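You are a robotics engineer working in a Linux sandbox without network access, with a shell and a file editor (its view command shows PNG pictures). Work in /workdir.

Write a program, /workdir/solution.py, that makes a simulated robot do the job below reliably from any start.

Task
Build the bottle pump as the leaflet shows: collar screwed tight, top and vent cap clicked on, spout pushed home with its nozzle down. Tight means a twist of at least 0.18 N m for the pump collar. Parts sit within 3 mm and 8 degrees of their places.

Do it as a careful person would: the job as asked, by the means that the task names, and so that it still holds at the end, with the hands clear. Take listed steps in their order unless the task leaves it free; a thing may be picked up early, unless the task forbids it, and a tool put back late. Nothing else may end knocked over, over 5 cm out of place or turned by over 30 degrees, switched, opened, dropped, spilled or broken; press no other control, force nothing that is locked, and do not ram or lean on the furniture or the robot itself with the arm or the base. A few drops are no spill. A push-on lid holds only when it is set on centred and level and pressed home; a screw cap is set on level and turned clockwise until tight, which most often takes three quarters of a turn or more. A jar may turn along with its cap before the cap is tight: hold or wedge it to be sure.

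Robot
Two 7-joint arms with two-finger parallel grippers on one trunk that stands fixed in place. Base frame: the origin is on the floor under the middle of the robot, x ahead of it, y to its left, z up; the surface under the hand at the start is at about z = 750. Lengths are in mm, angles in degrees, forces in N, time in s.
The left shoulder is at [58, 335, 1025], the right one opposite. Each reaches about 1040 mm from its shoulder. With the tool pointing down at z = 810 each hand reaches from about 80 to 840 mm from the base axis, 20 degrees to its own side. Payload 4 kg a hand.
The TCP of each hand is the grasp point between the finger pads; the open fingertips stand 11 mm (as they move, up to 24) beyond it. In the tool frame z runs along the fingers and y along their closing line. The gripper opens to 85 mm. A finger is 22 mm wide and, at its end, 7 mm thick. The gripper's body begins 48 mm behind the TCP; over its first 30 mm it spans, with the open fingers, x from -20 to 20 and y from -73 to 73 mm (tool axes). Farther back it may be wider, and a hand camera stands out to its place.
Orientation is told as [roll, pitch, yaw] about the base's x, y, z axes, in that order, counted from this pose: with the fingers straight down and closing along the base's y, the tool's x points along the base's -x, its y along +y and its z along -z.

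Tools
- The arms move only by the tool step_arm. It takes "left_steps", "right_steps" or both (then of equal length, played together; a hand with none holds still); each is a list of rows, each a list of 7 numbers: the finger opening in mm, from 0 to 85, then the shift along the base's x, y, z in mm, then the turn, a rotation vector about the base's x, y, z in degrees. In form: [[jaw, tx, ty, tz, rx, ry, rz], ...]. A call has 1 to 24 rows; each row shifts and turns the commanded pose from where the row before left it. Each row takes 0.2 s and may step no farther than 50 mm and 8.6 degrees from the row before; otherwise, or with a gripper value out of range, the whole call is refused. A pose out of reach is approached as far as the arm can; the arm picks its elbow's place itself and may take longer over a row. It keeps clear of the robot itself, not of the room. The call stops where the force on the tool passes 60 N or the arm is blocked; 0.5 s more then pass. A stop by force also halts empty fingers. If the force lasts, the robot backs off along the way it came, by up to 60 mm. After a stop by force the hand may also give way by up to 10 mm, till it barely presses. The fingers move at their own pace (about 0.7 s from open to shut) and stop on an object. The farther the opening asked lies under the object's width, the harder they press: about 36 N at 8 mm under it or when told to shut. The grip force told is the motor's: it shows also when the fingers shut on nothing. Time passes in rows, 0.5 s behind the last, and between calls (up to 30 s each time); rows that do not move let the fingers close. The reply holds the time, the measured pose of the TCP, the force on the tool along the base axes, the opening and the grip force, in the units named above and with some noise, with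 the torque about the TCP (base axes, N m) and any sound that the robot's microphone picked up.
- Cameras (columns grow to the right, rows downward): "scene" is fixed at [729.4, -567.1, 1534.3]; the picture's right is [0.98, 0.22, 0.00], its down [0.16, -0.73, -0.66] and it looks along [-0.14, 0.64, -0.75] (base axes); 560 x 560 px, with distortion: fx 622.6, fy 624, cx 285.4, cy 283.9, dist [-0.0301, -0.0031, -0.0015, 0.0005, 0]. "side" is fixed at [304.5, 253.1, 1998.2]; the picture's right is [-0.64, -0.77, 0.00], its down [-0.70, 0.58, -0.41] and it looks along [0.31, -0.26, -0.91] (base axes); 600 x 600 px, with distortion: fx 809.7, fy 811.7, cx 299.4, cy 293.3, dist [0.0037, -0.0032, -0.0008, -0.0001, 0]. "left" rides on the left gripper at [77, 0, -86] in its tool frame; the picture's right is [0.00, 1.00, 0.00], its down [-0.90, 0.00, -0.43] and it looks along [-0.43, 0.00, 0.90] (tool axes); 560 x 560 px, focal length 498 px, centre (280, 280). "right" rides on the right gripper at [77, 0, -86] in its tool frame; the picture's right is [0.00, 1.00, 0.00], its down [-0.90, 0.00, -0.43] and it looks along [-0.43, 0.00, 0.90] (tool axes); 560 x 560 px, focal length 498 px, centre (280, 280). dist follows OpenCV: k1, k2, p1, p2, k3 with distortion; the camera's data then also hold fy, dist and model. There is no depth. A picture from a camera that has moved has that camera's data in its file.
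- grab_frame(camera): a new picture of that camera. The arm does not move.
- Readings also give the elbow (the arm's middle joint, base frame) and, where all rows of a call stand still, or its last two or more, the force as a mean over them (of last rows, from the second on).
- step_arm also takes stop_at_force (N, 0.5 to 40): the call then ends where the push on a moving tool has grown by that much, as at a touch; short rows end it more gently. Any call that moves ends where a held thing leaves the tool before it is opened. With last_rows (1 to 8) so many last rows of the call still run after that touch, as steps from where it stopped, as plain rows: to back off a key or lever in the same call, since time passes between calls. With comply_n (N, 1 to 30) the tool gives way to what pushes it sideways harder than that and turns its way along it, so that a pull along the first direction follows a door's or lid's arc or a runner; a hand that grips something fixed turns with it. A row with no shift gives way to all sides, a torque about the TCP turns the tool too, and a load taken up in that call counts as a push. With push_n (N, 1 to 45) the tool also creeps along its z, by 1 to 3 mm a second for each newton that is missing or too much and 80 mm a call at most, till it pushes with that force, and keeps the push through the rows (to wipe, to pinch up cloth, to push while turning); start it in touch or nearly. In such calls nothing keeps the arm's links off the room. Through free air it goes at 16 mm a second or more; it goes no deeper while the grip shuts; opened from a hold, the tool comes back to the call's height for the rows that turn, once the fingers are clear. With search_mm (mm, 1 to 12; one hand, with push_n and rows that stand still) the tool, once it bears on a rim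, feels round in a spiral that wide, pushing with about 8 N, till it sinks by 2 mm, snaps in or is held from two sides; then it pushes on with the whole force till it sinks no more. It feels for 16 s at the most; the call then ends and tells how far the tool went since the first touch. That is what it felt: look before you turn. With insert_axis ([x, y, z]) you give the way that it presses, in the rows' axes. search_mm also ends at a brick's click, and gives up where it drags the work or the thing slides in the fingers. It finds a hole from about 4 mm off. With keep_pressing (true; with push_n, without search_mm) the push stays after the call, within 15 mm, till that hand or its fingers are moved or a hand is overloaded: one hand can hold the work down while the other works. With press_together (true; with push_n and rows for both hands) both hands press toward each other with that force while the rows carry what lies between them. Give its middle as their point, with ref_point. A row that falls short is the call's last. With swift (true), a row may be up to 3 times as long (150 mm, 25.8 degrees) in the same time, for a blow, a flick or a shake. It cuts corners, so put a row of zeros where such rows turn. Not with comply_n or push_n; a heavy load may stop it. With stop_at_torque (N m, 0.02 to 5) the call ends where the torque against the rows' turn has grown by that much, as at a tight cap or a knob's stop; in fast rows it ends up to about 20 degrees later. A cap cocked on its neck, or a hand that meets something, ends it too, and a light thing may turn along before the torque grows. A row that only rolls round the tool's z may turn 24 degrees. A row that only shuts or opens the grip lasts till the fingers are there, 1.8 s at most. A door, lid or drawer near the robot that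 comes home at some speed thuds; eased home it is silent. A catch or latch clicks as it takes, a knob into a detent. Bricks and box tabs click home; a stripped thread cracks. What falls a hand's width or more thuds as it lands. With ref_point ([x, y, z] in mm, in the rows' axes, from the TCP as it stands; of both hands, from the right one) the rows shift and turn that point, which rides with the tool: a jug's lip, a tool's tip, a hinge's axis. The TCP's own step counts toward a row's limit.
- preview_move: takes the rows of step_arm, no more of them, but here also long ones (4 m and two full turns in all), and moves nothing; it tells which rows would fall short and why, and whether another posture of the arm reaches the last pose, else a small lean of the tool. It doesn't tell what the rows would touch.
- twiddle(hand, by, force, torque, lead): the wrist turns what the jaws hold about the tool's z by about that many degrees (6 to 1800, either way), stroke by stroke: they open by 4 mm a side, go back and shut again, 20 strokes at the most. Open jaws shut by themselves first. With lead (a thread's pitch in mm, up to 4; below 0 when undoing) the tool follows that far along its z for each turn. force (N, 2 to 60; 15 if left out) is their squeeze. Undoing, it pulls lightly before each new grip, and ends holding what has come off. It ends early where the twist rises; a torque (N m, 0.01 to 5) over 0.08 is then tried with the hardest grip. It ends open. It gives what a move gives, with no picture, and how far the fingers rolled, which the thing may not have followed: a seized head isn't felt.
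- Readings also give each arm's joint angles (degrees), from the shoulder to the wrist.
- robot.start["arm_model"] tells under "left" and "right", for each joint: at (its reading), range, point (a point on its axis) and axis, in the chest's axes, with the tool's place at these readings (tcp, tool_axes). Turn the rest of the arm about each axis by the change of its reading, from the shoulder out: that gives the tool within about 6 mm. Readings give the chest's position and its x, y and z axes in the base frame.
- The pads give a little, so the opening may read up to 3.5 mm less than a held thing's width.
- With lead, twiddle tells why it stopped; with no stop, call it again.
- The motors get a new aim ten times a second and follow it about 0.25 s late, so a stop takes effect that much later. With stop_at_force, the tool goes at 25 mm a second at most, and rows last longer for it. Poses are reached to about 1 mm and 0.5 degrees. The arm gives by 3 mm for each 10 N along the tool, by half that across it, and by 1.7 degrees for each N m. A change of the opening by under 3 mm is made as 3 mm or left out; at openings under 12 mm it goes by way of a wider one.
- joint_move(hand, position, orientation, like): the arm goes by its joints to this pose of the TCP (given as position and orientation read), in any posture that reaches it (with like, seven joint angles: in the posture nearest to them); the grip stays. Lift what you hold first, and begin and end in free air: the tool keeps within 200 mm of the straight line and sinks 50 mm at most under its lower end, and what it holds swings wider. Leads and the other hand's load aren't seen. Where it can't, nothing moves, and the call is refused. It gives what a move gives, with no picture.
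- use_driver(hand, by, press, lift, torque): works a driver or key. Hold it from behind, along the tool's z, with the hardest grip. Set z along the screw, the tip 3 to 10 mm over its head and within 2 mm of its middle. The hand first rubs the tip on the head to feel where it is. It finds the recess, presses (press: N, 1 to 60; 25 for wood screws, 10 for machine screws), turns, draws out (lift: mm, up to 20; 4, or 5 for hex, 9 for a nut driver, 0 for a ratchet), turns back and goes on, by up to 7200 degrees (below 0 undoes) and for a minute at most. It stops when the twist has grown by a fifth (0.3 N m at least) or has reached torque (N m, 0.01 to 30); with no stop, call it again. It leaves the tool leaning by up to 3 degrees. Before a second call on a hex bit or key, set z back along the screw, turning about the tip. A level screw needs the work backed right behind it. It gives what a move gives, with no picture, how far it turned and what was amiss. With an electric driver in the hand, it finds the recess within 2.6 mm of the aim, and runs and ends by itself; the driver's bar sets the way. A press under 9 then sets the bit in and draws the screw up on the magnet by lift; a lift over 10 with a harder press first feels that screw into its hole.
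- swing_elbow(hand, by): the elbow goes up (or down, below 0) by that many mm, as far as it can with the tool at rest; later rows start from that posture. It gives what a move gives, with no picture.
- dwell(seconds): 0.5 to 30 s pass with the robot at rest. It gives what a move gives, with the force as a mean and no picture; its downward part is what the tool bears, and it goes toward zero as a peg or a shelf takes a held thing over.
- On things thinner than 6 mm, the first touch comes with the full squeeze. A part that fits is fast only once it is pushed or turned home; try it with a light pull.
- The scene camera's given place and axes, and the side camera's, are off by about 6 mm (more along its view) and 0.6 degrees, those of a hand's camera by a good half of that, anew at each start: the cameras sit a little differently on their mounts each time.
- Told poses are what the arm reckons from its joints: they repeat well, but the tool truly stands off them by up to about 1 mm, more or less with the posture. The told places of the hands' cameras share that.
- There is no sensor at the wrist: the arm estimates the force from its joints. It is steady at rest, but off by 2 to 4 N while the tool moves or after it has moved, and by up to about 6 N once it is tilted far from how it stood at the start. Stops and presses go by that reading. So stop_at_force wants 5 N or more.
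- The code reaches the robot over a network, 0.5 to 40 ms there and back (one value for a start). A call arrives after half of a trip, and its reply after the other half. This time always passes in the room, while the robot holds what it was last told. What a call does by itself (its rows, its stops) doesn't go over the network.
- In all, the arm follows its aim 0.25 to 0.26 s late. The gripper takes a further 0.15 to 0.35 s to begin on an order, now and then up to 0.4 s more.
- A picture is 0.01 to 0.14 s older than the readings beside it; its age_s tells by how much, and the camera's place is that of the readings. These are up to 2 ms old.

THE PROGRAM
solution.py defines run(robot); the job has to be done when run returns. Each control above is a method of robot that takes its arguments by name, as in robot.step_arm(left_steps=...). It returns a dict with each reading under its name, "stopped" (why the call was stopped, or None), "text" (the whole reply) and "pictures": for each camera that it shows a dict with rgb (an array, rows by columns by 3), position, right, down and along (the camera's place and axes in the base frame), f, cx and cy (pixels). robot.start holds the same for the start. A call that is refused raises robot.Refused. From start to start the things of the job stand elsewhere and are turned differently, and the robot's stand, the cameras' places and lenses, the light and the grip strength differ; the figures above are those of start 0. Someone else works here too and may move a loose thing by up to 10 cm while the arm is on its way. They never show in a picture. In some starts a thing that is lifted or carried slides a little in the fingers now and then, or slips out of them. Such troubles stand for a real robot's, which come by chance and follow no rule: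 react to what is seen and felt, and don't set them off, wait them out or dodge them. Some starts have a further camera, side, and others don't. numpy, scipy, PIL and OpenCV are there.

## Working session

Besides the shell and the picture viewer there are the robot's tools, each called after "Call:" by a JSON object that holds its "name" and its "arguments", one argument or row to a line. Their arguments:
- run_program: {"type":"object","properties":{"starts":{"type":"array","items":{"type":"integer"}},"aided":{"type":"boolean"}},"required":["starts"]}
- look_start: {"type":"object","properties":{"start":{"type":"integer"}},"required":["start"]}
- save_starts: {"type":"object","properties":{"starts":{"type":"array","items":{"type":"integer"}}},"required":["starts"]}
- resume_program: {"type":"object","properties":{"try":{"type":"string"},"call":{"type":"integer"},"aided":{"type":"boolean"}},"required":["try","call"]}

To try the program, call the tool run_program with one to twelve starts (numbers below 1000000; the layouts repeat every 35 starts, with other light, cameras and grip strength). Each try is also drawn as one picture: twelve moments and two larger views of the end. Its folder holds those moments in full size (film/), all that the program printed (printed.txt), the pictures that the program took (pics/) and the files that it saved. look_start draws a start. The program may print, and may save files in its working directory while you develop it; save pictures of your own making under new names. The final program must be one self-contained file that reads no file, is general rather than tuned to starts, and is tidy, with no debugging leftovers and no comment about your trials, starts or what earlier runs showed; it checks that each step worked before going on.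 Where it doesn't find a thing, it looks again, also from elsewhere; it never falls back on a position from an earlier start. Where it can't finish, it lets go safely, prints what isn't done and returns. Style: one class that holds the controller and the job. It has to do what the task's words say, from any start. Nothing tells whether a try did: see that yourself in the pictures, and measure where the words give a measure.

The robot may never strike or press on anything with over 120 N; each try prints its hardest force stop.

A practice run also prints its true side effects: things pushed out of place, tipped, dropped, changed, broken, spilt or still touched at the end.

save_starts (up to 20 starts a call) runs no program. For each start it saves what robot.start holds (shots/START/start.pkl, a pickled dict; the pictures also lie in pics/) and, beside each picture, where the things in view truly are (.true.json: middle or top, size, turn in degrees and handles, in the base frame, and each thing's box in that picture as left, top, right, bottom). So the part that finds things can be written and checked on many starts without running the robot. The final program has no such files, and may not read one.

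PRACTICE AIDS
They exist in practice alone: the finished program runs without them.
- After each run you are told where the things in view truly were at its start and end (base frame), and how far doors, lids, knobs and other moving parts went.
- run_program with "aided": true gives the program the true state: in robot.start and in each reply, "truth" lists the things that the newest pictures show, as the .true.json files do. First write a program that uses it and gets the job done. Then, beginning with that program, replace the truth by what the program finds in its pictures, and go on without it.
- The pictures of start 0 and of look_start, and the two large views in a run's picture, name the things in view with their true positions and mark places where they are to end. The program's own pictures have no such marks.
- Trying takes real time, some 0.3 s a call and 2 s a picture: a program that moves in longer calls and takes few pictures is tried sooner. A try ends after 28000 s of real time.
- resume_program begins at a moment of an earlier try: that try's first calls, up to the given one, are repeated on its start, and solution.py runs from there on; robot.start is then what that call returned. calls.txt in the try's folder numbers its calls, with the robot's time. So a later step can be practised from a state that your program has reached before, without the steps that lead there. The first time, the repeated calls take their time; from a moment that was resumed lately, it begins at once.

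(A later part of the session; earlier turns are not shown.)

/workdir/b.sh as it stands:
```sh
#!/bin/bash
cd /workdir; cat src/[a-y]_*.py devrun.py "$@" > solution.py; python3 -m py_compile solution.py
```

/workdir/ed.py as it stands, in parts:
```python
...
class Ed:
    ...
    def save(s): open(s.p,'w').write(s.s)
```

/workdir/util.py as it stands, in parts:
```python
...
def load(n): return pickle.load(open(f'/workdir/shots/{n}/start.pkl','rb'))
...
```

Call:
{"name": "run_program", "arguments": {
  "starts": [195,197,198,199,210,211,212,213,214,215,216,217]
}}

```text
start 195: the program ran to its end; ended at 754 s after 562 calls; force stops 0; side effects: none; picture: runs/064_start195/film.png
truly, at the start (base frame, mm): pump body middle [560.0, 68.0, 801.0], turned -52.0 degrees; pump valve middle [583.0, 238.0, 771.0], turned -16.0 degrees; pump spring middle [694.0, 215.0, 775.0], turned -1.0 degrees; spring cap middle [694.0, 277.0, 763.0], turned 138.0 degrees; pump bellows middle [719.0, 91.0, 784.0], turned -138.0 degrees; pump spout middle [739.0, 209.0, 781.0], turned -100.0 degrees; vent cap middle [559.0, 165.0, 764.0], turned -82.0 degrees; pump collar middle [664.0, -148.0, 764.0], turned -100.0 degrees; pump top middle [587.0, -62.0, 767.0], turned -123.0 degrees; pump kit tray middle [641.0, 64.0, 773.0], turned -100.0 degrees
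truly, at the end (base frame, mm): pump body middle [407.0, -3.0, 796.0], turned 84.0 degrees; pump valve middle [406.0, -2.0, 844.0], turned -49.0 degrees; pump spring middle [407.0, -2.0, 848.0], turned -27.0 degrees; spring cap middle [407.0, -2.0, 870.0], turned 83.0 degrees; pump bellows middle [406.0, -2.0, 863.0], turned -173.0 degrees; pump spout middle [415.0, 78.0, 794.0], turned 84.0 degrees; vent cap middle [402.0, -45.0, 817.0], turned 15.0 degrees; pump collar middle [407.0, -1.0, 840.0], turned -108.0 degrees; pump top middle [406.0, -2.0, 896.0], turned -138.0 degrees
The collar bears a twist of 0.63 N m.
The pump is built.

start 197: the program ran to its end; ended at 793 s after 590 calls; force stops 0; side effects: none; picture: runs/064_start197/film.png
truly, at the start (base frame, mm): pump body middle [562.0, 57.0, 801.0], turned -16.0 degrees; pump valve middle [454.0, 129.0, 766.0], turned 143.0 degrees; pump spring middle [729.0, 120.0, 770.0], turned 174.0 degrees; spring cap middle [736.0, 272.0, 758.0], turned -19.0 degrees; pump bellows middle [574.0, 214.0, 784.0], turned -56.0 degrees; pump spout middle [538.0, 352.0, 764.0], turned 27.0 degrees; vent cap middle [483.0, 327.0, 764.0], turned 47.0 degrees; pump collar middle [648.0, -45.0, 764.0], turned -90.0 degrees; pump top middle [559.0, -40.0, 767.0], turned -81.0 degrees; pump kit tray middle [588.0, 160.0, 773.0], turned -90.0 degrees
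truly, at the end (base frame, mm): pump body middle [375.0, 0.0, 796.0], turned 84.0 degrees; pump valve middle [375.0, 2.0, 844.0], turned 128.0 degrees; pump spring middle [375.0, 2.0, 848.0], turned 141.0 degrees; spring cap middle [375.0, 2.0, 870.0], turned -52.0 degrees; pump bellows middle [375.0, 1.0, 863.0], turned -92.0 degrees; pump spout middle [384.0, 81.0, 794.0], turned 84.0 degrees; vent cap middle [370.0, -42.0, 817.0], turned 180.0 degrees; pump collar middle [375.0, 2.0, 840.0], turned -117.0 degrees; pump top middle [375.0, 1.0, 896.0], turned -93.0 degrees; pump kit tray middle [588.0, 160.0, 773.0], turned -90.0 degrees
The collar bears a twist of 0.41 N m.
The pump is built.

start 198: the program ran to its end; ended at 849 s after 625 calls; force stops 0; side effects: none; picture: runs/064_start198/film.png
truly, at the start (base frame, mm): pump body middle [608.0, -86.0, 801.0], turned 75.0 degrees; pump valve middle [651.0, 234.0, 771.0], turned -22.0 degrees; pump spring middle [715.0, 54.0, 775.0], turned 144.0 degrees; spring cap middle [833.0, 164.0, 758.0], turned -105.0 degrees; pump bellows middle [712.0, -35.0, 784.0], turned 51.0 degrees; pump spout middle [637.0, 198.0, 764.0], turned 3.0 degrees; vent cap middle [580.0, 155.0, 764.0], turned -56.0 degrees; pump collar middle [736.0, -188.0, 764.0], turned 101.0 degrees; pump top middle [628.0, -215.0, 767.0], turned -91.0 degrees; pump kit tray middle [688.0, 10.0, 773.0], turned -90.0 degrees
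truly, at the end (base frame, mm): pump body middle [432.0, -1.0, 796.0], turned 80.0 degrees; pump valve middle [432.0, 1.0, 844.0], turned -50.0 degrees; pump spring middle [432.0, 0.0, 848.0], turned 127.0 degrees; spring cap middle [432.0, 0.0, 870.0], turned -146.0 degrees; pump bellows middle [432.0, 1.0, 863.0], turned 31.0 degrees; pump spout middle [446.0, 79.0, 794.0], turned 80.0 degrees; vent cap middle [424.0, -42.0, 817.0], turned 100.0 degrees; pump collar middle [432.0, 1.0, 840.0], turned 104.0 degrees; pump top middle [432.0, 1.0, 896.0], turned -120.0 degrees
The collar bears a twist of 0.59 N m.
The pump is built.

start 199: the program ran to its end; ended at 1063 s after 736 calls; force stops 0; side effects: none; picture: runs/064_start199/film.png
truly, at the start (base frame, mm): pump body middle [591.0, -28.0, 801.0], turned 86.0 degrees; pump valve middle [576.0, 196.0, 771.0], turned -69.0 degrees; pump spring middle [647.0, 64.0, 775.0], turned -34.0 degrees; spring cap middle [785.0, 57.0, 758.0], turned -36.0 degrees; pump bellows middle [708.0, -40.0, 784.0], turned -90.0 degrees; pump spout middle [709.0, 170.0, 767.0], turned 14.0 degrees; vent cap middle [576.0, 94.0, 764.0], turned -141.0 degrees; pump collar middle [675.0, -131.0, 764.0], turned -89.0 degrees; pump top middle [550.0, -145.0, 767.0], turned 172.0 degrees; pump kit tray middle [638.0, 60.0, 773.0], turned -90.0 degrees
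truly, at the end (base frame, mm): pump body middle [432.0, -2.0, 796.0], turned 84.0 degrees; pump valve middle [432.0, 0.0, 844.0], turned -94.0 degrees; pump spring middle [433.0, -1.0, 848.0], turned -44.0 degrees; spring cap middle [432.0, -1.0, 870.0], turned -73.0 degrees; pump bellows middle [432.0, 0.0, 863.0], turned 19.0 degrees; pump spout middle [441.0, 79.0, 794.0], turned 84.0 degrees; vent cap middle [428.0, -44.0, 817.0], turned -28.0 degrees; pump collar middle [432.0, 0.0, 840.0], turned -76.0 degrees; pump top middle [432.0, 0.0, 896.0], turned 146.0 degrees
Trying again because the bellows has shifted in the fingers.
Trying again because the bellows has left the fingers.
The collar bears a twist of 0.45 N m.
Trying again because the spout has left the fingers.
The pump is built.

start 210: the program ran to its end; ended at 810 s after 601 calls; force stops 0; side effects: none; picture: runs/064_start210/film.png
truly, at the start (base frame, mm): pump body middle [630.0, -94.0, 801.0], turned 100.0 degrees; pump valve middle [666.0, 177.0, 771.0], turned 101.0 degrees; pump spring middle [715.0, 18.0, 775.0], turned -2.0 degrees; spring cap middle [827.0, 109.0, 758.0], turned 88.0 degrees; pump bellows middle [670.0, 110.0, 784.0], turned 15.0 degrees; pump spout middle [694.0, -22.0, 764.0], turned -10.0 degrees; vent cap middle [661.0, 4.0, 764.0], turned 154.0 degrees; pump collar middle [748.0, -195.0, 764.0], turned -90.0 degrees; pump top middle [628.0, -190.0, 767.0], turned -90.0 degrees; pump kit tray middle [688.0, 10.0, 773.0], turned -90.0 degrees
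truly, at the end (base frame, mm): pump body middle [431.0, -1.0, 796.0], turned 82.0 degrees; pump valve middle [430.0, 0.0, 844.0], turned 84.0 degrees; pump spring middle [430.0, 0.0, 848.0], turned -21.0 degrees; spring cap middle [430.0, 0.0, 870.0], turned 31.0 degrees; pump bellows middle [431.0, 0.0, 863.0], turned -6.0 degrees; pump spout middle [441.0, 79.0, 794.0], turned 82.0 degrees; vent cap middle [425.0, -43.0, 817.0], turned -165.0 degrees; pump collar middle [431.0, 0.0, 840.0], turned -80.0 degrees; pump top middle [431.0, 0.0, 896.0], turned -67.0 degrees
The collar bears a twist of 0.93 N m.
The pump is built.

start 211: the program ran to its end; ended at 764 s after 567 calls; force stops 0; side effects: none; picture: runs/064_start211/film.png
truly, at the start (base frame, mm): pump body middle [512.0, 103.0, 801.0], turned 173.0 degrees; pump valve middle [531.0, 298.0, 771.0], turned 5.0 degrees; pump spring middle [675.0, 125.0, 775.0], turned 82.0 degrees; spring cap middle [573.0, 222.0, 763.0], turned -107.0 degrees; pump bellows middle [680.0, 61.0, 784.0], turned -152.0 degrees; pump spout middle [658.0, 220.0, 781.0], turned -90.0 degrees; vent cap middle [584.0, 293.0, 764.0], turned -133.0 degrees; pump collar middle [636.0, -99.0, 764.0], turned 97.0 degrees; pump top middle [560.0, -53.0, 767.0], turned 99.0 degrees; pump kit tray middle [588.0, 60.0, 773.0], turned -90.0 degrees
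truly, at the end (base frame, mm): pump body middle [368.0, 0.0, 796.0], turned 84.0 degrees; pump valve middle [369.0, 1.0, 844.0], turned -30.0 degrees; pump spring middle [369.0, 0.0, 848.0], turned 63.0 degrees; spring cap middle [369.0, 0.0, 870.0], turned -115.0 degrees; pump bellows middle [369.0, 1.0, 863.0], turned -171.0 degrees; pump spout middle [377.0, 81.0, 794.0], turned 84.0 degrees; vent cap middle [364.0, -43.0, 817.0], turned 10.0 degrees; pump collar middle [369.0, 1.0, 840.0], turned 118.0 degrees; pump top middle [369.0, 1.0, 896.0], turned 84.0 degrees
The collar bears a twist of 0.80 N m.
The pump is built.

start 212: the program ran to its end; ended at 1089 s after 789 calls; force stops 0; side effects: none; picture: runs/064_start212/film.png
truly, at the start (base frame, mm): pump body middle [581.0, -53.0, 801.0], turned 49.0 degrees; pump valve middle [594.0, 113.0, 771.0], turned -25.0 degrees; pump spring middle [726.0, 15.0, 775.0], turned -93.0 degrees; spring cap middle [690.0, 230.0, 763.0], turned 156.0 degrees; pump bellows middle [669.0, 154.0, 784.0], turned -62.0 degrees; pump spout middle [791.0, 235.0, 760.0], turned -117.0 degrees; vent cap middle [506.0, 48.0, 759.0], turned -20.0 degrees; pump collar middle [697.0, -214.0, 764.0], turned -163.0 degrees; pump top middle [565.0, -174.0, 767.0], turned -47.0 degrees; pump kit tray middle [662.0, 9.0, 773.0], turned -92.0 degrees
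truly, at the end (base frame, mm): pump body middle [422.0, 3.0, 796.0], turned 76.0 degrees; pump valve middle [423.0, 4.0, 844.0], turned -49.0 degrees; pump spring middle [422.0, 4.0, 848.0], turned -119.0 degrees; spring cap middle [421.0, 4.0, 870.0], turned 64.0 degrees; pump bellows middle [422.0, 5.0, 863.0], turned -97.0 degrees; pump spout middle [458.0, 97.0, 759.0], turned 71.0 degrees; vent cap middle [412.0, -38.0, 817.0], turned 87.0 degrees; pump collar middle [423.0, 5.0, 840.0], turned 162.0 degrees; pump top middle [422.0, 5.0, 896.0], turned -22.0 degrees
The collar bears a twist of 0.76 N m.
Trying again because the fingers missed the spout.
Trying again because the fingers missed the spout.
Trying again because the fingers missed the spout.
Trying again because the fingers missed the spout.
Trying again because the fingers missed the spout.
Trying again because the fingers missed the spout.
Trying again because the fingers missed the spout.
Trying again because the fingers missed the spout.
Trying again because the fingers missed the spout.
Stopped because the fingers missed the spout. Not done: push the spout home, nozzle down.

start 213: the program ran to its end; ended at 900 s after 668 calls; force stops 0; side effects: none; picture: runs/064_start213/film.png
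truly, at the start (base frame, mm): pump body middle [551.0, 54.0, 801.0], turned -166.0 degrees; pump valve middle [454.0, 202.0, 766.0], turned -110.0 degrees; pump spring middle [644.0, 43.0, 775.0], turned 157.0 degrees; spring cap middle [731.0, 90.0, 758.0], turned -44.0 degrees; pump bellows middle [658.0, -40.0, 784.0], turned -90.0 degrees; pump spout middle [689.0, 169.0, 768.0], turned 172.0 degrees; vent cap middle [459.0, -25.0, 759.0], turned -69.0 degrees; pump collar middle [634.0, -124.0, 764.0], turned 87.0 degrees; pump top middle [507.0, -105.0, 767.0], turned -87.0 degrees; pump kit tray middle [588.0, 60.0, 773.0], turned -90.0 degrees; pump leaflet middle [871.0, 28.0, 883.0], turned -89.0 degrees
truly, at the end (base frame, mm): pump body middle [371.0, 1.0, 796.0], turned 83.0 degrees; pump valve middle [371.0, 3.0, 844.0], turned -145.0 degrees; pump spring middle [371.0, 3.0, 848.0], turned 109.0 degrees; spring cap middle [371.0, 3.0, 870.0], turned -100.0 degrees; pump bellows middle [371.0, 3.0, 863.0], turned -82.0 degrees; pump spout middle [381.0, 82.0, 794.0], turned 83.0 degrees; vent cap middle [366.0, -41.0, 817.0], turned 15.0 degrees; pump collar middle [371.0, 3.0, 840.0], turned 110.0 degrees; pump top middle [371.0, 3.0, 896.0], turned -93.0 degrees
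Trying again because the spring has left the fingers.
The collar bears a twist of 0.31 N m.
The pump is built.

start 214: the program ran to its end; ended at 765 s after 574 calls; force stops 0; side effects: none; picture: runs/064_start214/film.png
truly, at the start (base frame, mm): pump body middle [632.0, 34.0, 801.0], turned -5.0 degrees; pump valve middle [643.0, 333.0, 766.0], turned 9.0 degrees; pump spring middle [690.0, 177.0, 775.0], turned -112.0 degrees; spring cap middle [764.0, 103.0, 763.0], turned -115.0 degrees; pump bellows middle [775.0, -19.0, 784.0], turned 49.0 degrees; pump spout middle [789.0, 275.0, 770.0], turned -98.0 degrees; vent cap middle [646.0, 268.0, 764.0], turned 21.0 degrees; pump collar middle [751.0, -112.0, 764.0], turned 34.0 degrees; pump top middle [636.0, -101.0, 767.0], turned -55.0 degrees; pump kit tray middle [696.0, 28.0, 773.0], turned -81.0 degrees
truly, at the end (base frame, mm): pump body middle [432.0, -1.0, 796.0], turned 83.0 degrees; pump valve middle [432.0, 1.0, 844.0], turned -37.0 degrees; pump spring middle [432.0, 1.0, 848.0], turned -137.0 degrees; spring cap middle [432.0, 0.0, 870.0], turned -141.0 degrees; pump bellows middle [432.0, 1.0, 863.0], turned 33.0 degrees; pump spout middle [442.0, 80.0, 794.0], turned 83.0 degrees; vent cap middle [427.0, -43.0, 817.0], turned 10.0 degrees; pump collar middle [432.0, 1.0, 840.0], turned 44.0 degrees; pump top middle [432.0, 1.0, 896.0], turned -65.0 degrees
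The collar bears a twist of 0.83 N m.
The pump is built.

start 215: the program ran to its end; ended at 901 s after 668 calls; force stops 0; side effects: none; picture: runs/064_start215/film.png
truly, at the start (base frame, mm): pump body middle [642.0, 77.0, 801.0], turned -24.0 degrees; pump valve middle [630.0, 243.0, 771.0], turned 80.0 degrees; pump spring middle [847.0, 188.0, 770.0], turned 74.0 degrees; spring cap middle [681.0, 229.0, 763.0], turned -61.0 degrees; pump bellows middle [757.0, 109.0, 784.0], turned 170.0 degrees; pump spout middle [758.0, 270.0, 781.0], turned -90.0 degrees; vent cap middle [581.0, 182.0, 764.0], turned -137.0 degrees; pump collar middle [719.0, -66.0, 764.0], turned 155.0 degrees; pump top middle [609.0, -119.0, 767.0], turned -32.0 degrees; pump kit tray middle [688.0, 110.0, 773.0], turned -90.0 degrees
truly, at the end (base frame, mm): pump body middle [431.0, -1.0, 796.0], turned 81.0 degrees; pump valve middle [431.0, 0.0, 844.0], turned 47.0 degrees; pump spring middle [432.0, 0.0, 848.0], turned 45.0 degrees; spring cap middle [432.0, -1.0, 870.0], turned -96.0 degrees; pump bellows middle [431.0, 1.0, 863.0], turned 148.0 degrees; pump spout middle [442.0, 80.0, 794.0], turned 82.0 degrees; vent cap middle [424.0, -43.0, 817.0], turned -55.0 degrees; pump collar middle [431.0, 1.0, 840.0], turned 176.0 degrees; pump top middle [431.0, 1.0, 896.0], turned -61.0 degrees
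The collar bears a twist of 0.51 N m.
Trying again because the spout has left the fingers.
Trying again because the spout has left the fingers.
The pump is built.

start 216: the program ran to its end; ended at 1197 s after 948 calls; force stops 0; side effects: none; picture: runs/064_start216/film.png
truly, at the start (base frame, mm): pump body middle [544.0, -17.0, 801.0], turned -166.0 degrees; pump valve middle [662.0, 275.0, 771.0], turned 56.0 degrees; pump spring middle [676.0, 213.0, 775.0], turned -157.0 degrees; spring cap middle [607.0, 210.0, 763.0], turned -72.0 degrees; pump bellows middle [598.0, -103.0, 784.0], turned -88.0 degrees; pump spout middle [659.0, 89.0, 769.0], turned -50.0 degrees; vent cap middle [521.0, 55.0, 764.0], turned 69.0 degrees; pump collar middle [658.0, -182.0, 764.0], turned 21.0 degrees; pump top middle [552.0, -181.0, 767.0], turned -46.0 degrees; pump kit tray middle [579.0, 29.0, 773.0], turned -90.0 degrees; pump leaflet middle [845.0, 33.0, 883.0], turned -90.0 degrees
truly, at the end (base frame, mm): pump body middle [400.0, -29.0, 796.0], turned 77.0 degrees; pump valve middle [400.0, -27.0, 844.0], turned 96.0 degrees; pump spring middle [401.0, -27.0, 848.0], turned 167.0 degrees; spring cap middle [400.0, -27.0, 870.0], turned -129.0 degrees; pump bellows middle [401.0, -27.0, 863.0], turned -94.0 degrees; pump spout middle [419.0, 51.0, 794.0], turned 77.0 degrees; vent cap middle [390.0, -70.0, 817.0], turned 179.0 degrees; pump collar middle [401.0, -27.0, 840.0], turned 47.0 degrees; pump top middle [401.0, -27.0, 896.0], turned -21.0 degrees
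Trying again because the body does not stand as it was set down.
Trying again because the valve has left the fingers.
Trying again because there is no way to take hold of the valve.
Trying again because the pump is not where it stood.
Trying again because the valve has left the fingers.
Trying again because the valve cannot be held the right way.
Trying again because the valve cannot be held the right way.
The collar bears a twist of 0.48 N m.
The pump is built.

start 217: the program ran to its end; ended at 850 s after 627 calls; force stops 0; side effects: none; picture: runs/064_start217/film.png
truly, at the start (base frame, mm): pump body middle [551.0, 71.0, 801.0], turned -95.0 degrees; pump valve middle [567.0, 145.0, 771.0], turned 47.0 degrees; pump spring middle [595.0, 224.0, 775.0], turned -136.0 degrees; spring cap middle [685.0, 61.0, 764.0], turned -132.0 degrees; pump bellows middle [656.0, 0.0, 784.0], turned 80.0 degrees; pump spout middle [636.0, 189.0, 764.0], turned -27.0 degrees; vent cap middle [506.0, 363.0, 759.0], turned 43.0 degrees; pump collar middle [606.0, -78.0, 764.0], turned -38.0 degrees; pump top middle [513.0, -28.0, 767.0], turned 109.0 degrees
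truly, at the end (base frame, mm): pump body middle [376.0, -1.0, 796.0], turned 83.0 degrees; pump valve middle [376.0, 0.0, 844.0], turned 16.0 degrees; pump spring middle [375.0, 0.0, 848.0], turned -165.0 degrees; spring cap middle [374.0, 1.0, 870.0], turned -118.0 degrees; pump bellows middle [375.0, 0.0, 863.0], turned 62.0 degrees; pump spout middle [386.0, 79.0, 794.0], turned 82.0 degrees; vent cap middle [370.0, -44.0, 817.0], turned 85.0 degrees; pump collar middle [376.0, 0.0, 840.0], turned -68.0 degrees; pump top middle [375.0, 0.0, 896.0], turned 114.0 degrees
The collar bears a twist of 0.66 N m.
The pump is built.
```

```bash
cd /workdir && cat > /tmp/ls.py <<'E'
import json,glob,os,sys
fs=sorted(glob.glob(sys.argv[1]+'/pics/*.json'),key=lambda f:int(os.path.basename(f).split('_')[0]))
lo,hi=int(sys.argv[2]),int(sys.argv[3])
print('; '.join(os.path.basename(f)[:-5]+' '+str([round(x) for x in json.load(open(f))['position']]) for f in fs if lo<=int(os.path.basename(f).split('_')[0])<=hi))
E
cat > /tmp/mont.py <<'E'
import sys
from PIL import Image,ImageDraw
d=sys.argv[1]+'/pics/'; names=sys.argv[2:]; c=3 if len(names)<=6 else 4; s=560 if c==3 else 420
W=Image.new('RGB',(c*s,((len(names)-1)//c+1)*s))
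for i,n in enumerate(names):
    n=n if '_' in n else n+'_left'
    im=Image.open(d+n+'.png').convert('RGB').resize((s,s)); ImageDraw.Draw(im).text((4,4),n,fill='yellow'); W.paste(im,((i%c)*s,(i//c)*s))
W.save('/tmp/m.png')
E
python3 /tmp/ls.py runs/064_start212 500 700; echo; python3 /tmp/ls.py runs/064_start216 150 620
```

```text
511_left [434, 80, 1020]; 523_right [644, -225, 956]; 527_right [643, -175, 900]; 539_right [441, 17, 1027]; 552_right [482, 57, 1035]; 559_left [502, 117, 1027]; 565_left [502, 116, 1027]; 571_left [694, 191, 950]; 575_left [745, 163, 903]; 590_left [468, 244, 905]; 593_left [466, 231, 905]; 599_left [456, 171, 936]; 616_left [451, 177, 937]; 623_left [455, 181, 937]; 639_left [456, 178, 937]; 647_left [456, 182, 937]; 668_left [457, 177, 937]; 676_left [457, 178, 937]; 692_left [460, 178, 937]; 699_left [459, 178, 936]

151_left [369, -34, 970]; 161_left [279, -20, 1020]; 165_left [314, -55, 964]; 186_left [459, -21, 1019]; 191_left [425, -54, 964]; 196_left [341, -88, 1020]; 200_left [389, -75, 964]; 220_left [341, -87, 1019]; 224_left [389, -74, 965]; 229_left [735, 328, 965]; 234_left [736, 277, 910]; 249_left [397, 125, 1130]; 253_left [398, 5, 1131]; 257_left [328, 43, 924]; 262_left [328, -53, 944]; 279_left [327, 103, 1130]; 283_left [326, -19, 1131]; 287_left [360, 62, 925]; 292_left [455, 62, 945]; 304_left [480, 133, 803]; 316_left [369, 228, 934]; 320_left [452, 180, 903]; 335_left [411, -14, 996]; 349_left [368, 58, 1130]; 353_left [367, -61, 1130]; 357_left [365, 167, 1131]; 361_left [365, 48, 1131]; 366_left [212, 175, 926]; 370_left [261, 92, 896]; 383_left [325, 131, 845]; 393_left [370, 228, 933]; 397_left [453, 182, 903]; 422_left [370, 228, 933]; 426_left [454, 180, 902]; 453_left [370, 229, 934]; 457_left [455, 182, 904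]; 482_left [370, 229, 934]; 486_left [454, 180, 902]; 511_left [370, 228, 934]; 515_left [453, 180, 903]; 542_left [369, 229, 933]; 546_left [453, 181, 903]; 577_left [369, 229, 934]; 581_left [451, 181, 902]; 592_left [428, -60, 996]; 606_left [451, -82, 989]; 612_left [738, 146, 973]; 616_left [750, 195, 921]
```

```bash
cd /workdir && python3 /tmp/mont.py runs/064_start212 575 590 593 599 616 623
```

```text
(no output)
```

View /tmp/m.png

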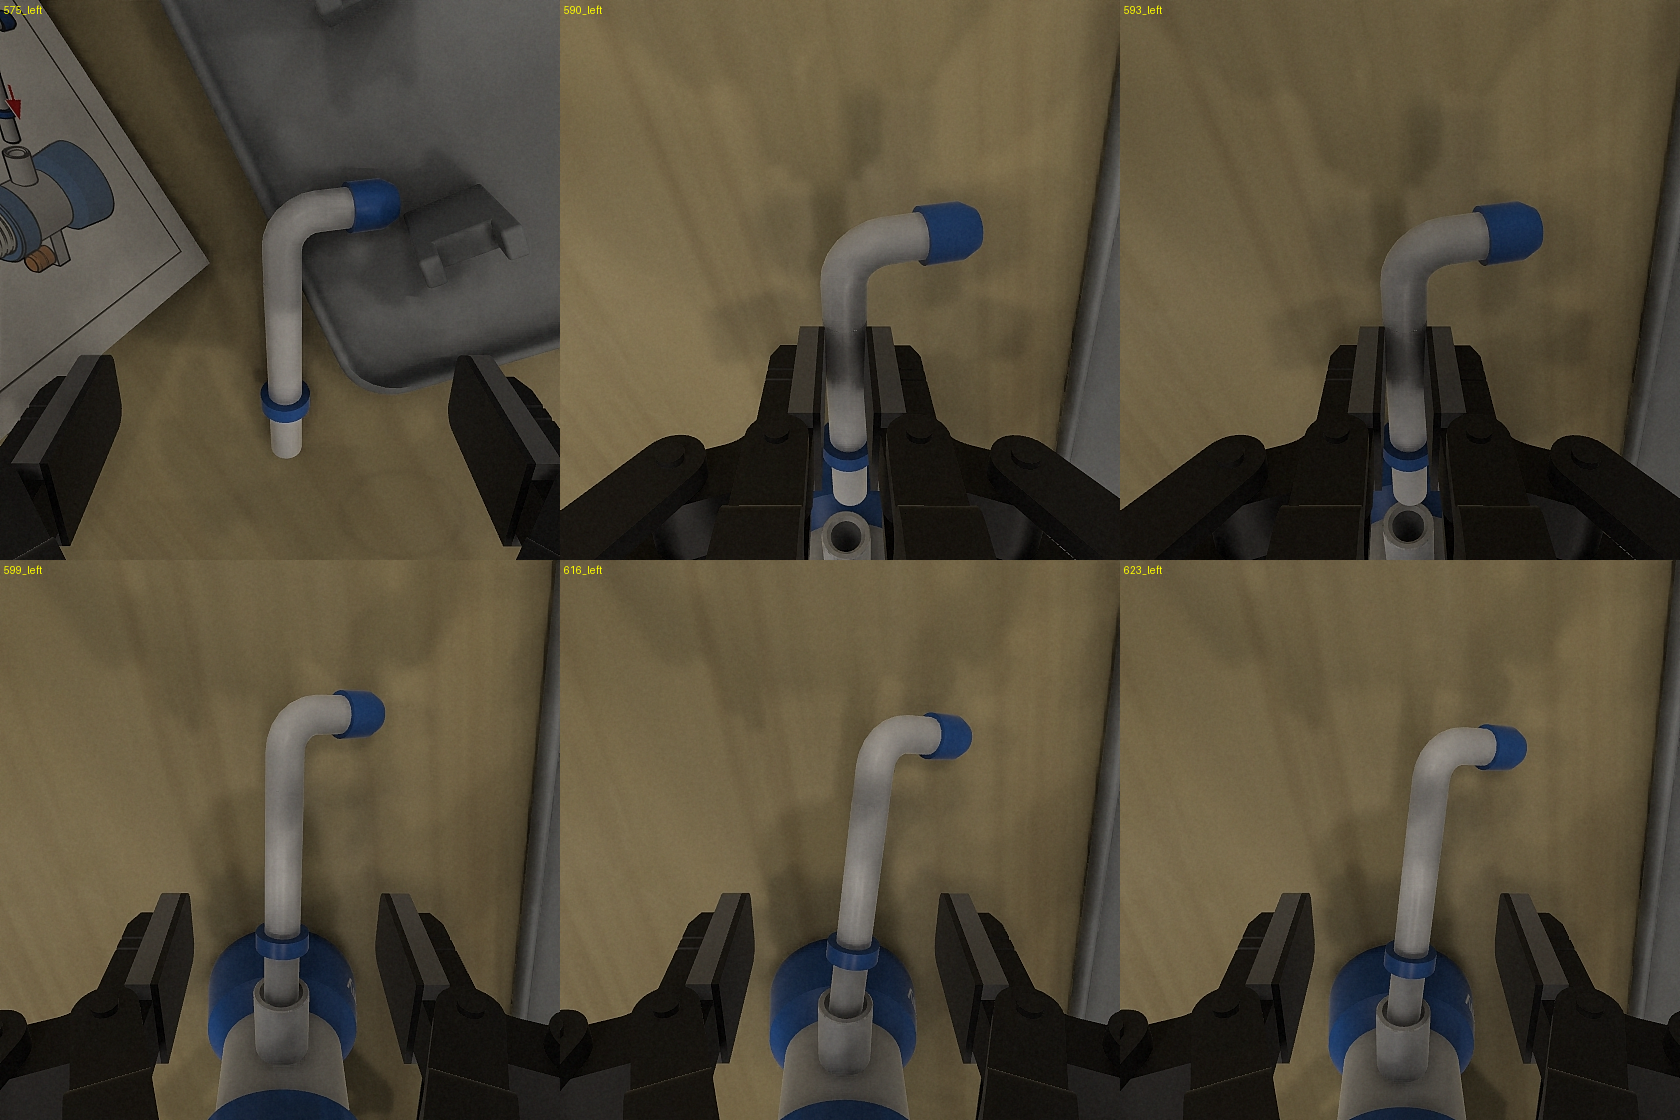

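```bash
cd /workdir && ./lg 063 177 'push the spout' | head -30; sed -n 545,600p runs/064_start212/calls.txt | tr '\n' ';'; cp solution.py final_064.py; ./b.sh; python3 /tmp/mont.py runs/064_start216 234 249 257 262 279 287 292 304 320 335 370 383
```

```text
[484 p53 646s] STEP push the spout home, nozzle down
[490 p54 655s] pump body 0.69 err [1.6 0.2 0.2] tilt 0/0
[494 p54 665s] steady 18.00 [-43.8, 89.0, -62.1, 121.4, -27.9, 5.7, 134.0]
[496 p55 666s] pump body 0.69 err [2. 0.2 0.2] tilt 0/0
[497 p55 666s] choose left cost 8.9 gap 3.9 yaw 62 tilt 8
[502 p56 680s] inspect spout 0.55 err [-0.1 0.5 2.6] tilt 72/70
[506 p57 683s] inspect spout 0.49 err [1.1 0.8 0.5] tilt 69/70
[506 p57 683s] both spout err [1.2 0.8 0.2] tilt 69/70
[507 p57 683s] choose left cost 8.7 gap 4.1 yaw 63 tilt 8
[514 p57 696s] grip spout 12.10 21.50 short -0.0
[515 p57 696s] carry spout [122, 121, 127, 132, 137, 146, 147, 124, 108, 98, 107, 112, 109, 96, 101, 100, 99, 98, 89, 84, 86, 114, 141, 169, 197, 224,
[516 p57 696s] choose left cost 3.3 gap 31.3 yaw -96 tilt 10
[516 p57 696s] carry spout [122, 121, 125, 128, 129, 133, 142, 118, 108, 98, 98, 112, 112, 111, 110, 100, 99, 98, 93, 84, 83, 82, 81, 80, 80, 79, 79, 
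[521 p58 706s] load spout 0.66 [-0. -0.3 -0.7] err [1.9 0.1 0.1] tilt 77/78
[524 p59 708s] load spout 0.68 [0.2 -0.1 -0.4] err [1.3 0.1 -0.3] tilt 78/78
[527 p59 712s] plug [-17.9 -0.2 -0.2] [2.5 -1.7 -0.6]
[531 p60 714s] pump body 0.71 err [2. 0.5 0.2] tilt 0/0
[531 p60 714s] spout spout 0.71 [-17.8 -0.3 0.6] roll -61.9 err [1.2 -0.8 -0.3] tilt 62/60
[542 p61 728s] pump body 0.73 err [2.1 0.4 0.2] tilt 0/0
[542 p61 728s] spout spout 0.73 [-17.8 0.2 0.8] roll -0.1 err [1.4 -0.5 -0.4] tilt 4/3
[548 p61 734s] bear 15 0.00
[549 p61 736s] bear 15 1.77
[550 p61 737s] bear 15 3.31
[551 p61 738s] bear 15 5.52
[552 p61 740s] bear 15 9.44
[553 p61 741s] bear 15 13.82
[553 p61 741s] bear 4 13.82
[554 p61 742s] bear 4 11.63
[555 p61 744s] bear 4 8.35
[556 p61 745s] bear 4 5.78
545 730.4 s grab_frame;546 731.7 s step_arm;547 733.4 s step_arm;548 734.5 s step_arm;549 735.9 s step_arm;550 736.7 s step_arm;551 736.7 s grab_frame;552 739.1 s preview_move;553 739.2 s preview_move;554 740.8 s step_arm;555 742.0 s step_arm;556 743.5 s step_arm;557 744.8 s step_arm;558 745.8 s step_arm;559 746.9 s step_arm;560 747.8 s step_arm;561 747.9 s preview_move;562 752.4 s step_arm;563 752.4 s preview_move;564 754.2 s step_arm;565 755.5 s step_arm;566 756.2 s step_arm;567 756.2 s grab_frame;568 758.4 s preview_move;569 762.7 s step_arm;570 765.3 s step_arm;571 767.1 s step_arm;572 767.9 s step_arm;573 768.6 s step_arm;574 768.6 s grab_frame;575 770.6 s preview_move;576 770.6 s preview_move;577 772.3 s step_arm;578 773.4 s step_arm;579 774.8 s step_arm;580 775.9 s step_arm;581 776.8 s step_arm;582 778.2 s step_arm;583 779.1 s step_arm;584 779.1 s preview_move;585 783.5 s step_arm;586 783.5 s preview_move;587 785.3 s step_arm;588 786.6 s step_arm;589 787.3 s step_arm;590 787.4 s grab_frame;591 789.7 s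 preview_move;592 794.0 s step_arm;593 796.5 s step_arm;594 798.4 s step_arm;595 799.1 s step_arm;596 799.9 s step_arm;597 799.9 s grab_frame;598 801.9 s preview_move;599 801.9 s preview_move;600 803.6 s step_arm;
```

View /tmp/m.png

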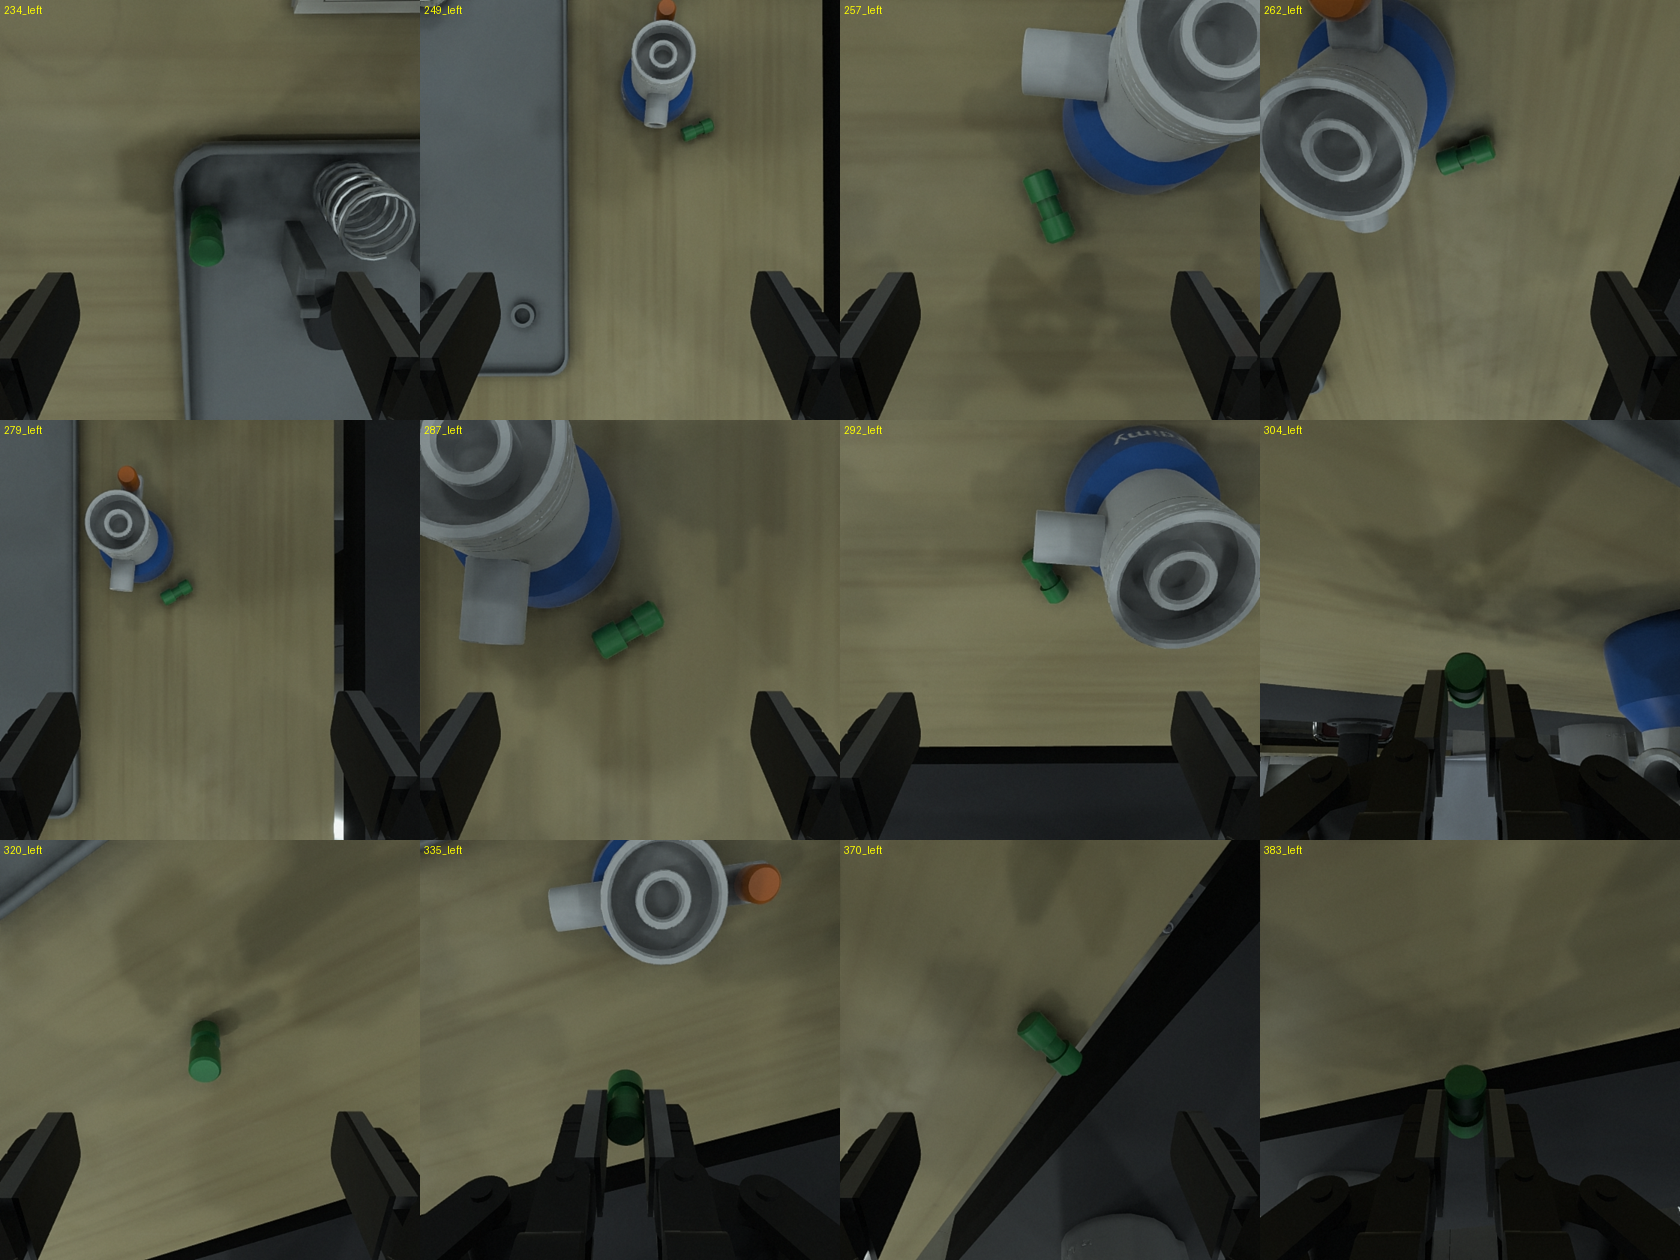

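Call:
{"name": "run_program", "arguments": {
  "starts": [212,216],
  "aided": true
}}

```text
start 212: the program ran to its end; ended at 769 s after 574 calls; force stops 0; side effects: none; picture: runs/065_start212/film.png
truly, at the start (base frame, mm): pump body middle [581.0, -53.0, 801.0], turned 49.0 degrees; pump valve middle [594.0, 113.0, 771.0], turned -25.0 degrees; pump spring middle [726.0, 15.0, 775.0], turned -93.0 degrees; spring cap middle [690.0, 230.0, 763.0], turned 156.0 degrees; pump bellows middle [669.0, 154.0, 784.0], turned -62.0 degrees; pump spout middle [791.0, 235.0, 760.0], turned -117.0 degrees; vent cap middle [506.0, 48.0, 759.0], turned -20.0 degrees; pump collar middle [697.0, -214.0, 764.0], turned -163.0 degrees; pump top middle [565.0, -174.0, 767.0], turned -47.0 degrees; pump kit tray middle [662.0, 9.0, 773.0], turned -92.0 degrees
truly, at the end (base frame, mm): pump body middle [430.0, 0.0, 796.0], turned 82.0 degrees; pump valve middle [430.0, 2.0, 844.0], turned -41.0 degrees; pump spring middle [430.0, 1.0, 848.0], turned -110.0 degrees; spring cap middle [429.0, 1.0, 870.0], turned 78.0 degrees; pump bellows middle [430.0, 1.0, 863.0], turned -88.0 degrees; pump spout middle [441.0, 81.0, 794.0], turned 82.0 degrees; vent cap middle [424.0, -42.0, 817.0], turned 94.0 degrees; pump collar middle [430.0, 2.0, 840.0], turned 168.0 degrees; pump top middle [430.0, 1.0, 896.0], turned -17.0 degrees
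The collar bears a twist of 0.38 N m.
The pump is built.
calls 574 pics 62 real 659 cpu 115

start 216: the program ran to its end; ended at 799 s after 589 calls; force stops 0; side effects: none; picture: runs/065_start216/film.png
truly, at the start (base frame, mm): pump body middle [544.0, -17.0, 801.0], turned -166.0 degrees; pump valve middle [662.0, 275.0, 771.0], turned 56.0 degrees; pump spring middle [676.0, 213.0, 775.0], turned -157.0 degrees; spring cap middle [607.0, 210.0, 763.0], turned -72.0 degrees; pump bellows middle [598.0, -103.0, 784.0], turned -88.0 degrees; pump spout middle [659.0, 89.0, 769.0], turned -50.0 degrees; vent cap middle [521.0, 55.0, 764.0], turned 69.0 degrees; pump collar middle [658.0, -182.0, 764.0], turned 21.0 degrees; pump top middle [552.0, -181.0, 767.0], turned -46.0 degrees; pump kit tray middle [579.0, 29.0, 773.0], turned -90.0 degrees; pump leaflet middle [845.0, 33.0, 883.0], turned -90.0 degrees
truly, at the end (base frame, mm): pump body middle [371.0, -4.0, 796.0], turned 82.0 degrees; pump valve middle [371.0, -3.0, 844.0], turned 9.0 degrees; pump spring middle [371.0, -3.0, 848.0], turned 168.0 degrees; spring cap middle [372.0, -3.0, 870.0], turned -129.0 degrees; pump bellows middle [371.0, -3.0, 863.0], turned -98.0 degrees; pump spout middle [381.0, 76.0, 794.0], turned 83.0 degrees; vent cap middle [365.0, -47.0, 817.0], turned -170.0 degrees; pump collar middle [371.0, -3.0, 840.0], turned 53.0 degrees; pump top middle [371.0, -3.0, 896.0], turned -15.0 degrees
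The collar bears a twist of 0.46 N m.
The pump is built.
calls 589 pics 67 real 703 cpu 128
```

```bash
cd /workdir && sed -n '/^def make_view/,/^def project/p;/^def fit(/,/^def fit_mount/p;/^def fit_part/,/^def find_furniture/p;/^def spout_shape/,/^SHAPES/p' final_064.py; cat runs/064_start212/pics/590_left.json; ./lg 065 212 'push the spout' | head -24
```

```text
def spout_shape():
    """The plug's end is the origin; the tube runs along x and the nozzle points along -z."""
    along_x = pose(R=turn(Y * 90))
    bend = [np.array([91 + 11.5 * np.sin(a), 0, 11.5 * (np.cos(a) - 1)]) for a in np.radians([0, 30, 60, 90])]
    return ([rod(5.9, 0, 91, "white", along_x), rod(9, 25, 31, "blue", along_x),
             turned([(0, -34), (5.5, -34), (7.5, -29), (7.5, -19.5), (0, -19.5)], "blue", pose((102.5, 0, 0))),
             rod(5.9, -20, -11.5, "white", pose((102.5, 0, 0)), False)]
            + [rod(5.9, -1, np.linalg.norm(b - a) + 1, "white", pose(a, swing(Z, b - a)), False)
               for a, b in zip(bend, bend[1:])])


OUTLET = pose((50.1, 0, 58))
TRAY_FLOOR = 4.8
PEG = np.array([-44.0, 0.0, 58.0])
SHAPES = {
def make_view(picture, mount, tool, opening):
    """A hand camera's picture with its pose (corrected by mount), edge maps and the fingers in front of it."""
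    told = pose(picture["position"], np.array([picture["right"], picture["down"], picture["along"]]).T)
    image = cv2.GaussianBlur(picture["rgb"].astype(np.float32), (0, 0), 0.7)
    image *= 100 / max(np.median(image), 10)
    return Record(image=image, camera=told @ mount, f=picture["f"], centre=np.array([picture["cx"], picture["cy"]]) - 0.5,
                  tool=tool, blockers=[(finger_shape(round(opening, 1)), tool)], maps={})


def project(view, points):
def fit(views, shape, T, leeway, axes=np.eye(3), pivot=(0, 0, 0), blockers=()):
    """The pose near T that suits the pictures best, and their support for it.

    leeway: the likely shifts along the axes (mm) and turns about them (degrees); pivot: in the shape's frame.
    """
    leeway = np.array(leeway, float)
    T = hunt(views, shape, T, leeway, axes, apply(T, pivot), blockers)
    place = partial(moved, T, axes=axes, centre=apply(T, pivot))
    p, support = adjust([(view, shape, place, blockers) for view in views], np.minimum(leeway, 5))
    return place(p), support


def fit_mount(views, shape, T):
def fit_part(views, name, T, leeway, axes, pivot, blockers=()):
    """As fit, about a pivot in the base frame; the spring's wire may begin anywhere round its axis."""
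    guesses = [T @ pose(R=turn(Z * spin)) for spin in range(0, 360, 60 if name == "spring" else 360)]
    return best(fit(views, SHAPES[name], guess, leeway, axes, apply(inverse(guess), pivot), blockers) for guess in guesses)


def refine(views, name, T, extras=()):
    """The pose near T of a loose part, and its support; extras are solids fitted to the part."""
    lying, axes = abs(T[2, 2]) < 0.9, T[:3, :3]
    if name == "spring":
        leeway, axes = (4, 4, 1.5, 1, 1, 60), np.eye(3)
        if lying:
            leeway, axes = (4, 4, 1.5, 60, 1, 8), turn(Z * bearing(T[:3, 2]))
    elif name == "spout":
        leeway = (4, 4, 4, 20, 4, 6)
    else:
        tilt = 8 if lying else 3
        leeway = (4, 4, 4, tilt, tilt, 2 * tilt * (name == "body"))
    return fit(views, SHAPES[name] + list(extras), T, leeway, axes, middle(name))


def settled(views, name, T, tray):
    """The part's pose near T: flat on the table or in the tray, unless the views show it leaning on the tray's edge."""
    T, support = refine(views, name, T)
    if name == "spout" or not stands(T):
        return T
    beyond = 0 if tray is None else (np.abs(apply(inverse(tray), T[:3, 3])[:2]) - SHAPES["tray"][0].high[:2]).max()
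    lift, centre = middle(name)[2] * Z, apply(T, middle(name)[2] * Z)
    sight = unit(centre - views[-1].camera[:3, 3])
    centre += sight * (TABLE + TRAY_FLOOR * (beyond < 0) + lift[2] - centre[2]) / sight[2]
    flat = pose(centre - lift, swing(T[:3, 2], Z) @ T[:3, :3])
    flat, flat_support = fit_part(views, name, flat, [2, 2, 0, 0, 0, 6], np.eye(3), centre)
    return T if abs(beyond) < PARTS[name].width / 2 + 12 and support > flat_support + 0.04 else flat


def find_furniture(views):
{"position": [467.5, 243.7, 904.8], "right": [0.9816, -0.1888, 0.0304], "down": [-0.171, -0.7954, 0.5815], "along": [-0.0856, -0.5759, -0.813], "f": 498.3, "cx": 280.0, "cy": 280.0, "age_s": 0.05}[494 p53 654s] STEP push the spout home, nozzle down
[500 p54 662s] pump body 0.73 err [-1.1 -0.4 0.2] tilt 0/0
[504 p54 672s] steady 18.00 [-46.4, 92.9, -64.3, 126.0, -25.8, -1.7, 133.5]
[506 p55 673s] pump body 0.74 err [-0.8 -0.1 0.2] tilt 0/0
[507 p55 673s] choose left cost 7.6 gap 5.3 yaw 62 tilt 8
[512 p56 686s] inspect spout 0.55 err [-1.1 -0.7 2.1] tilt 70/70
[516 p57 689s] inspect spout 0.51 err [-0.3 -0.5 0.8] tilt 69/70
[516 p57 689s] both spout err [-0.3 -0.5 0.8] tilt 71/70
[517 p57 689s] choose left cost 8.5 gap 4.2 yaw 63 tilt 8
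[522 p57 702s] grip spout 11.90 17.30 short 0.4
[523 p57 703s] carry spout [121, 120, 128, 137, 142, 147, 145, 123, 107, 99, 111, 113, 98, 98, 103, 102, 101, 100, 87, 87, 114, 142, 170, 197, 225, 23
[524 p57 703s] choose left cost 3.3 gap 32.3 yaw -100 tilt 10
[524 p57 703s] carry spout [121, 120, 128, 129, 134, 138, 143, 119, 105, 99, 99, 113, 113, 112, 109, 102, 101, 100, 94, 86, 85, 84, 82, 81, 81, 80, 82
[529 p58 712s] load spout 0.74 [1. -1.2 0.4] err [-0.5 -0.2 -0.2] tilt 81/81
[532 p59 714s] load spout 0.75 [-0.1 0.4 -0.2] err [-0.3 -0.3 0.3] tilt 81/81
[534 p59 718s] plug [-17.7 0.3 -0.7] [1.1 -0.6 1.5]
[538 p60 721s] pump body 0.78 err [-0.8 0.3 0.2] tilt 0/0
[538 p60 721s] spout spout 0.75 [-17.8 0.2 0.3] roll -78.8 err [-0.9 -1.1 -0.4] tilt 79/76
[549 p61 735s] pump body 0.76 err [-0.9 0.2 0.2] tilt 0/0
[549 p61 735s] spout spout 0.80 [-18.7 -0.1 0.4] roll 0.1 err [-0.6 -1. -0.5] tilt 4/3
[555 p61 742s] bear 15 0.00
[556 p61 743s] bear 15 1.62
[557 p61 745s] bear 15 2.81
[558 p61 746s] bear 15 5.83
```

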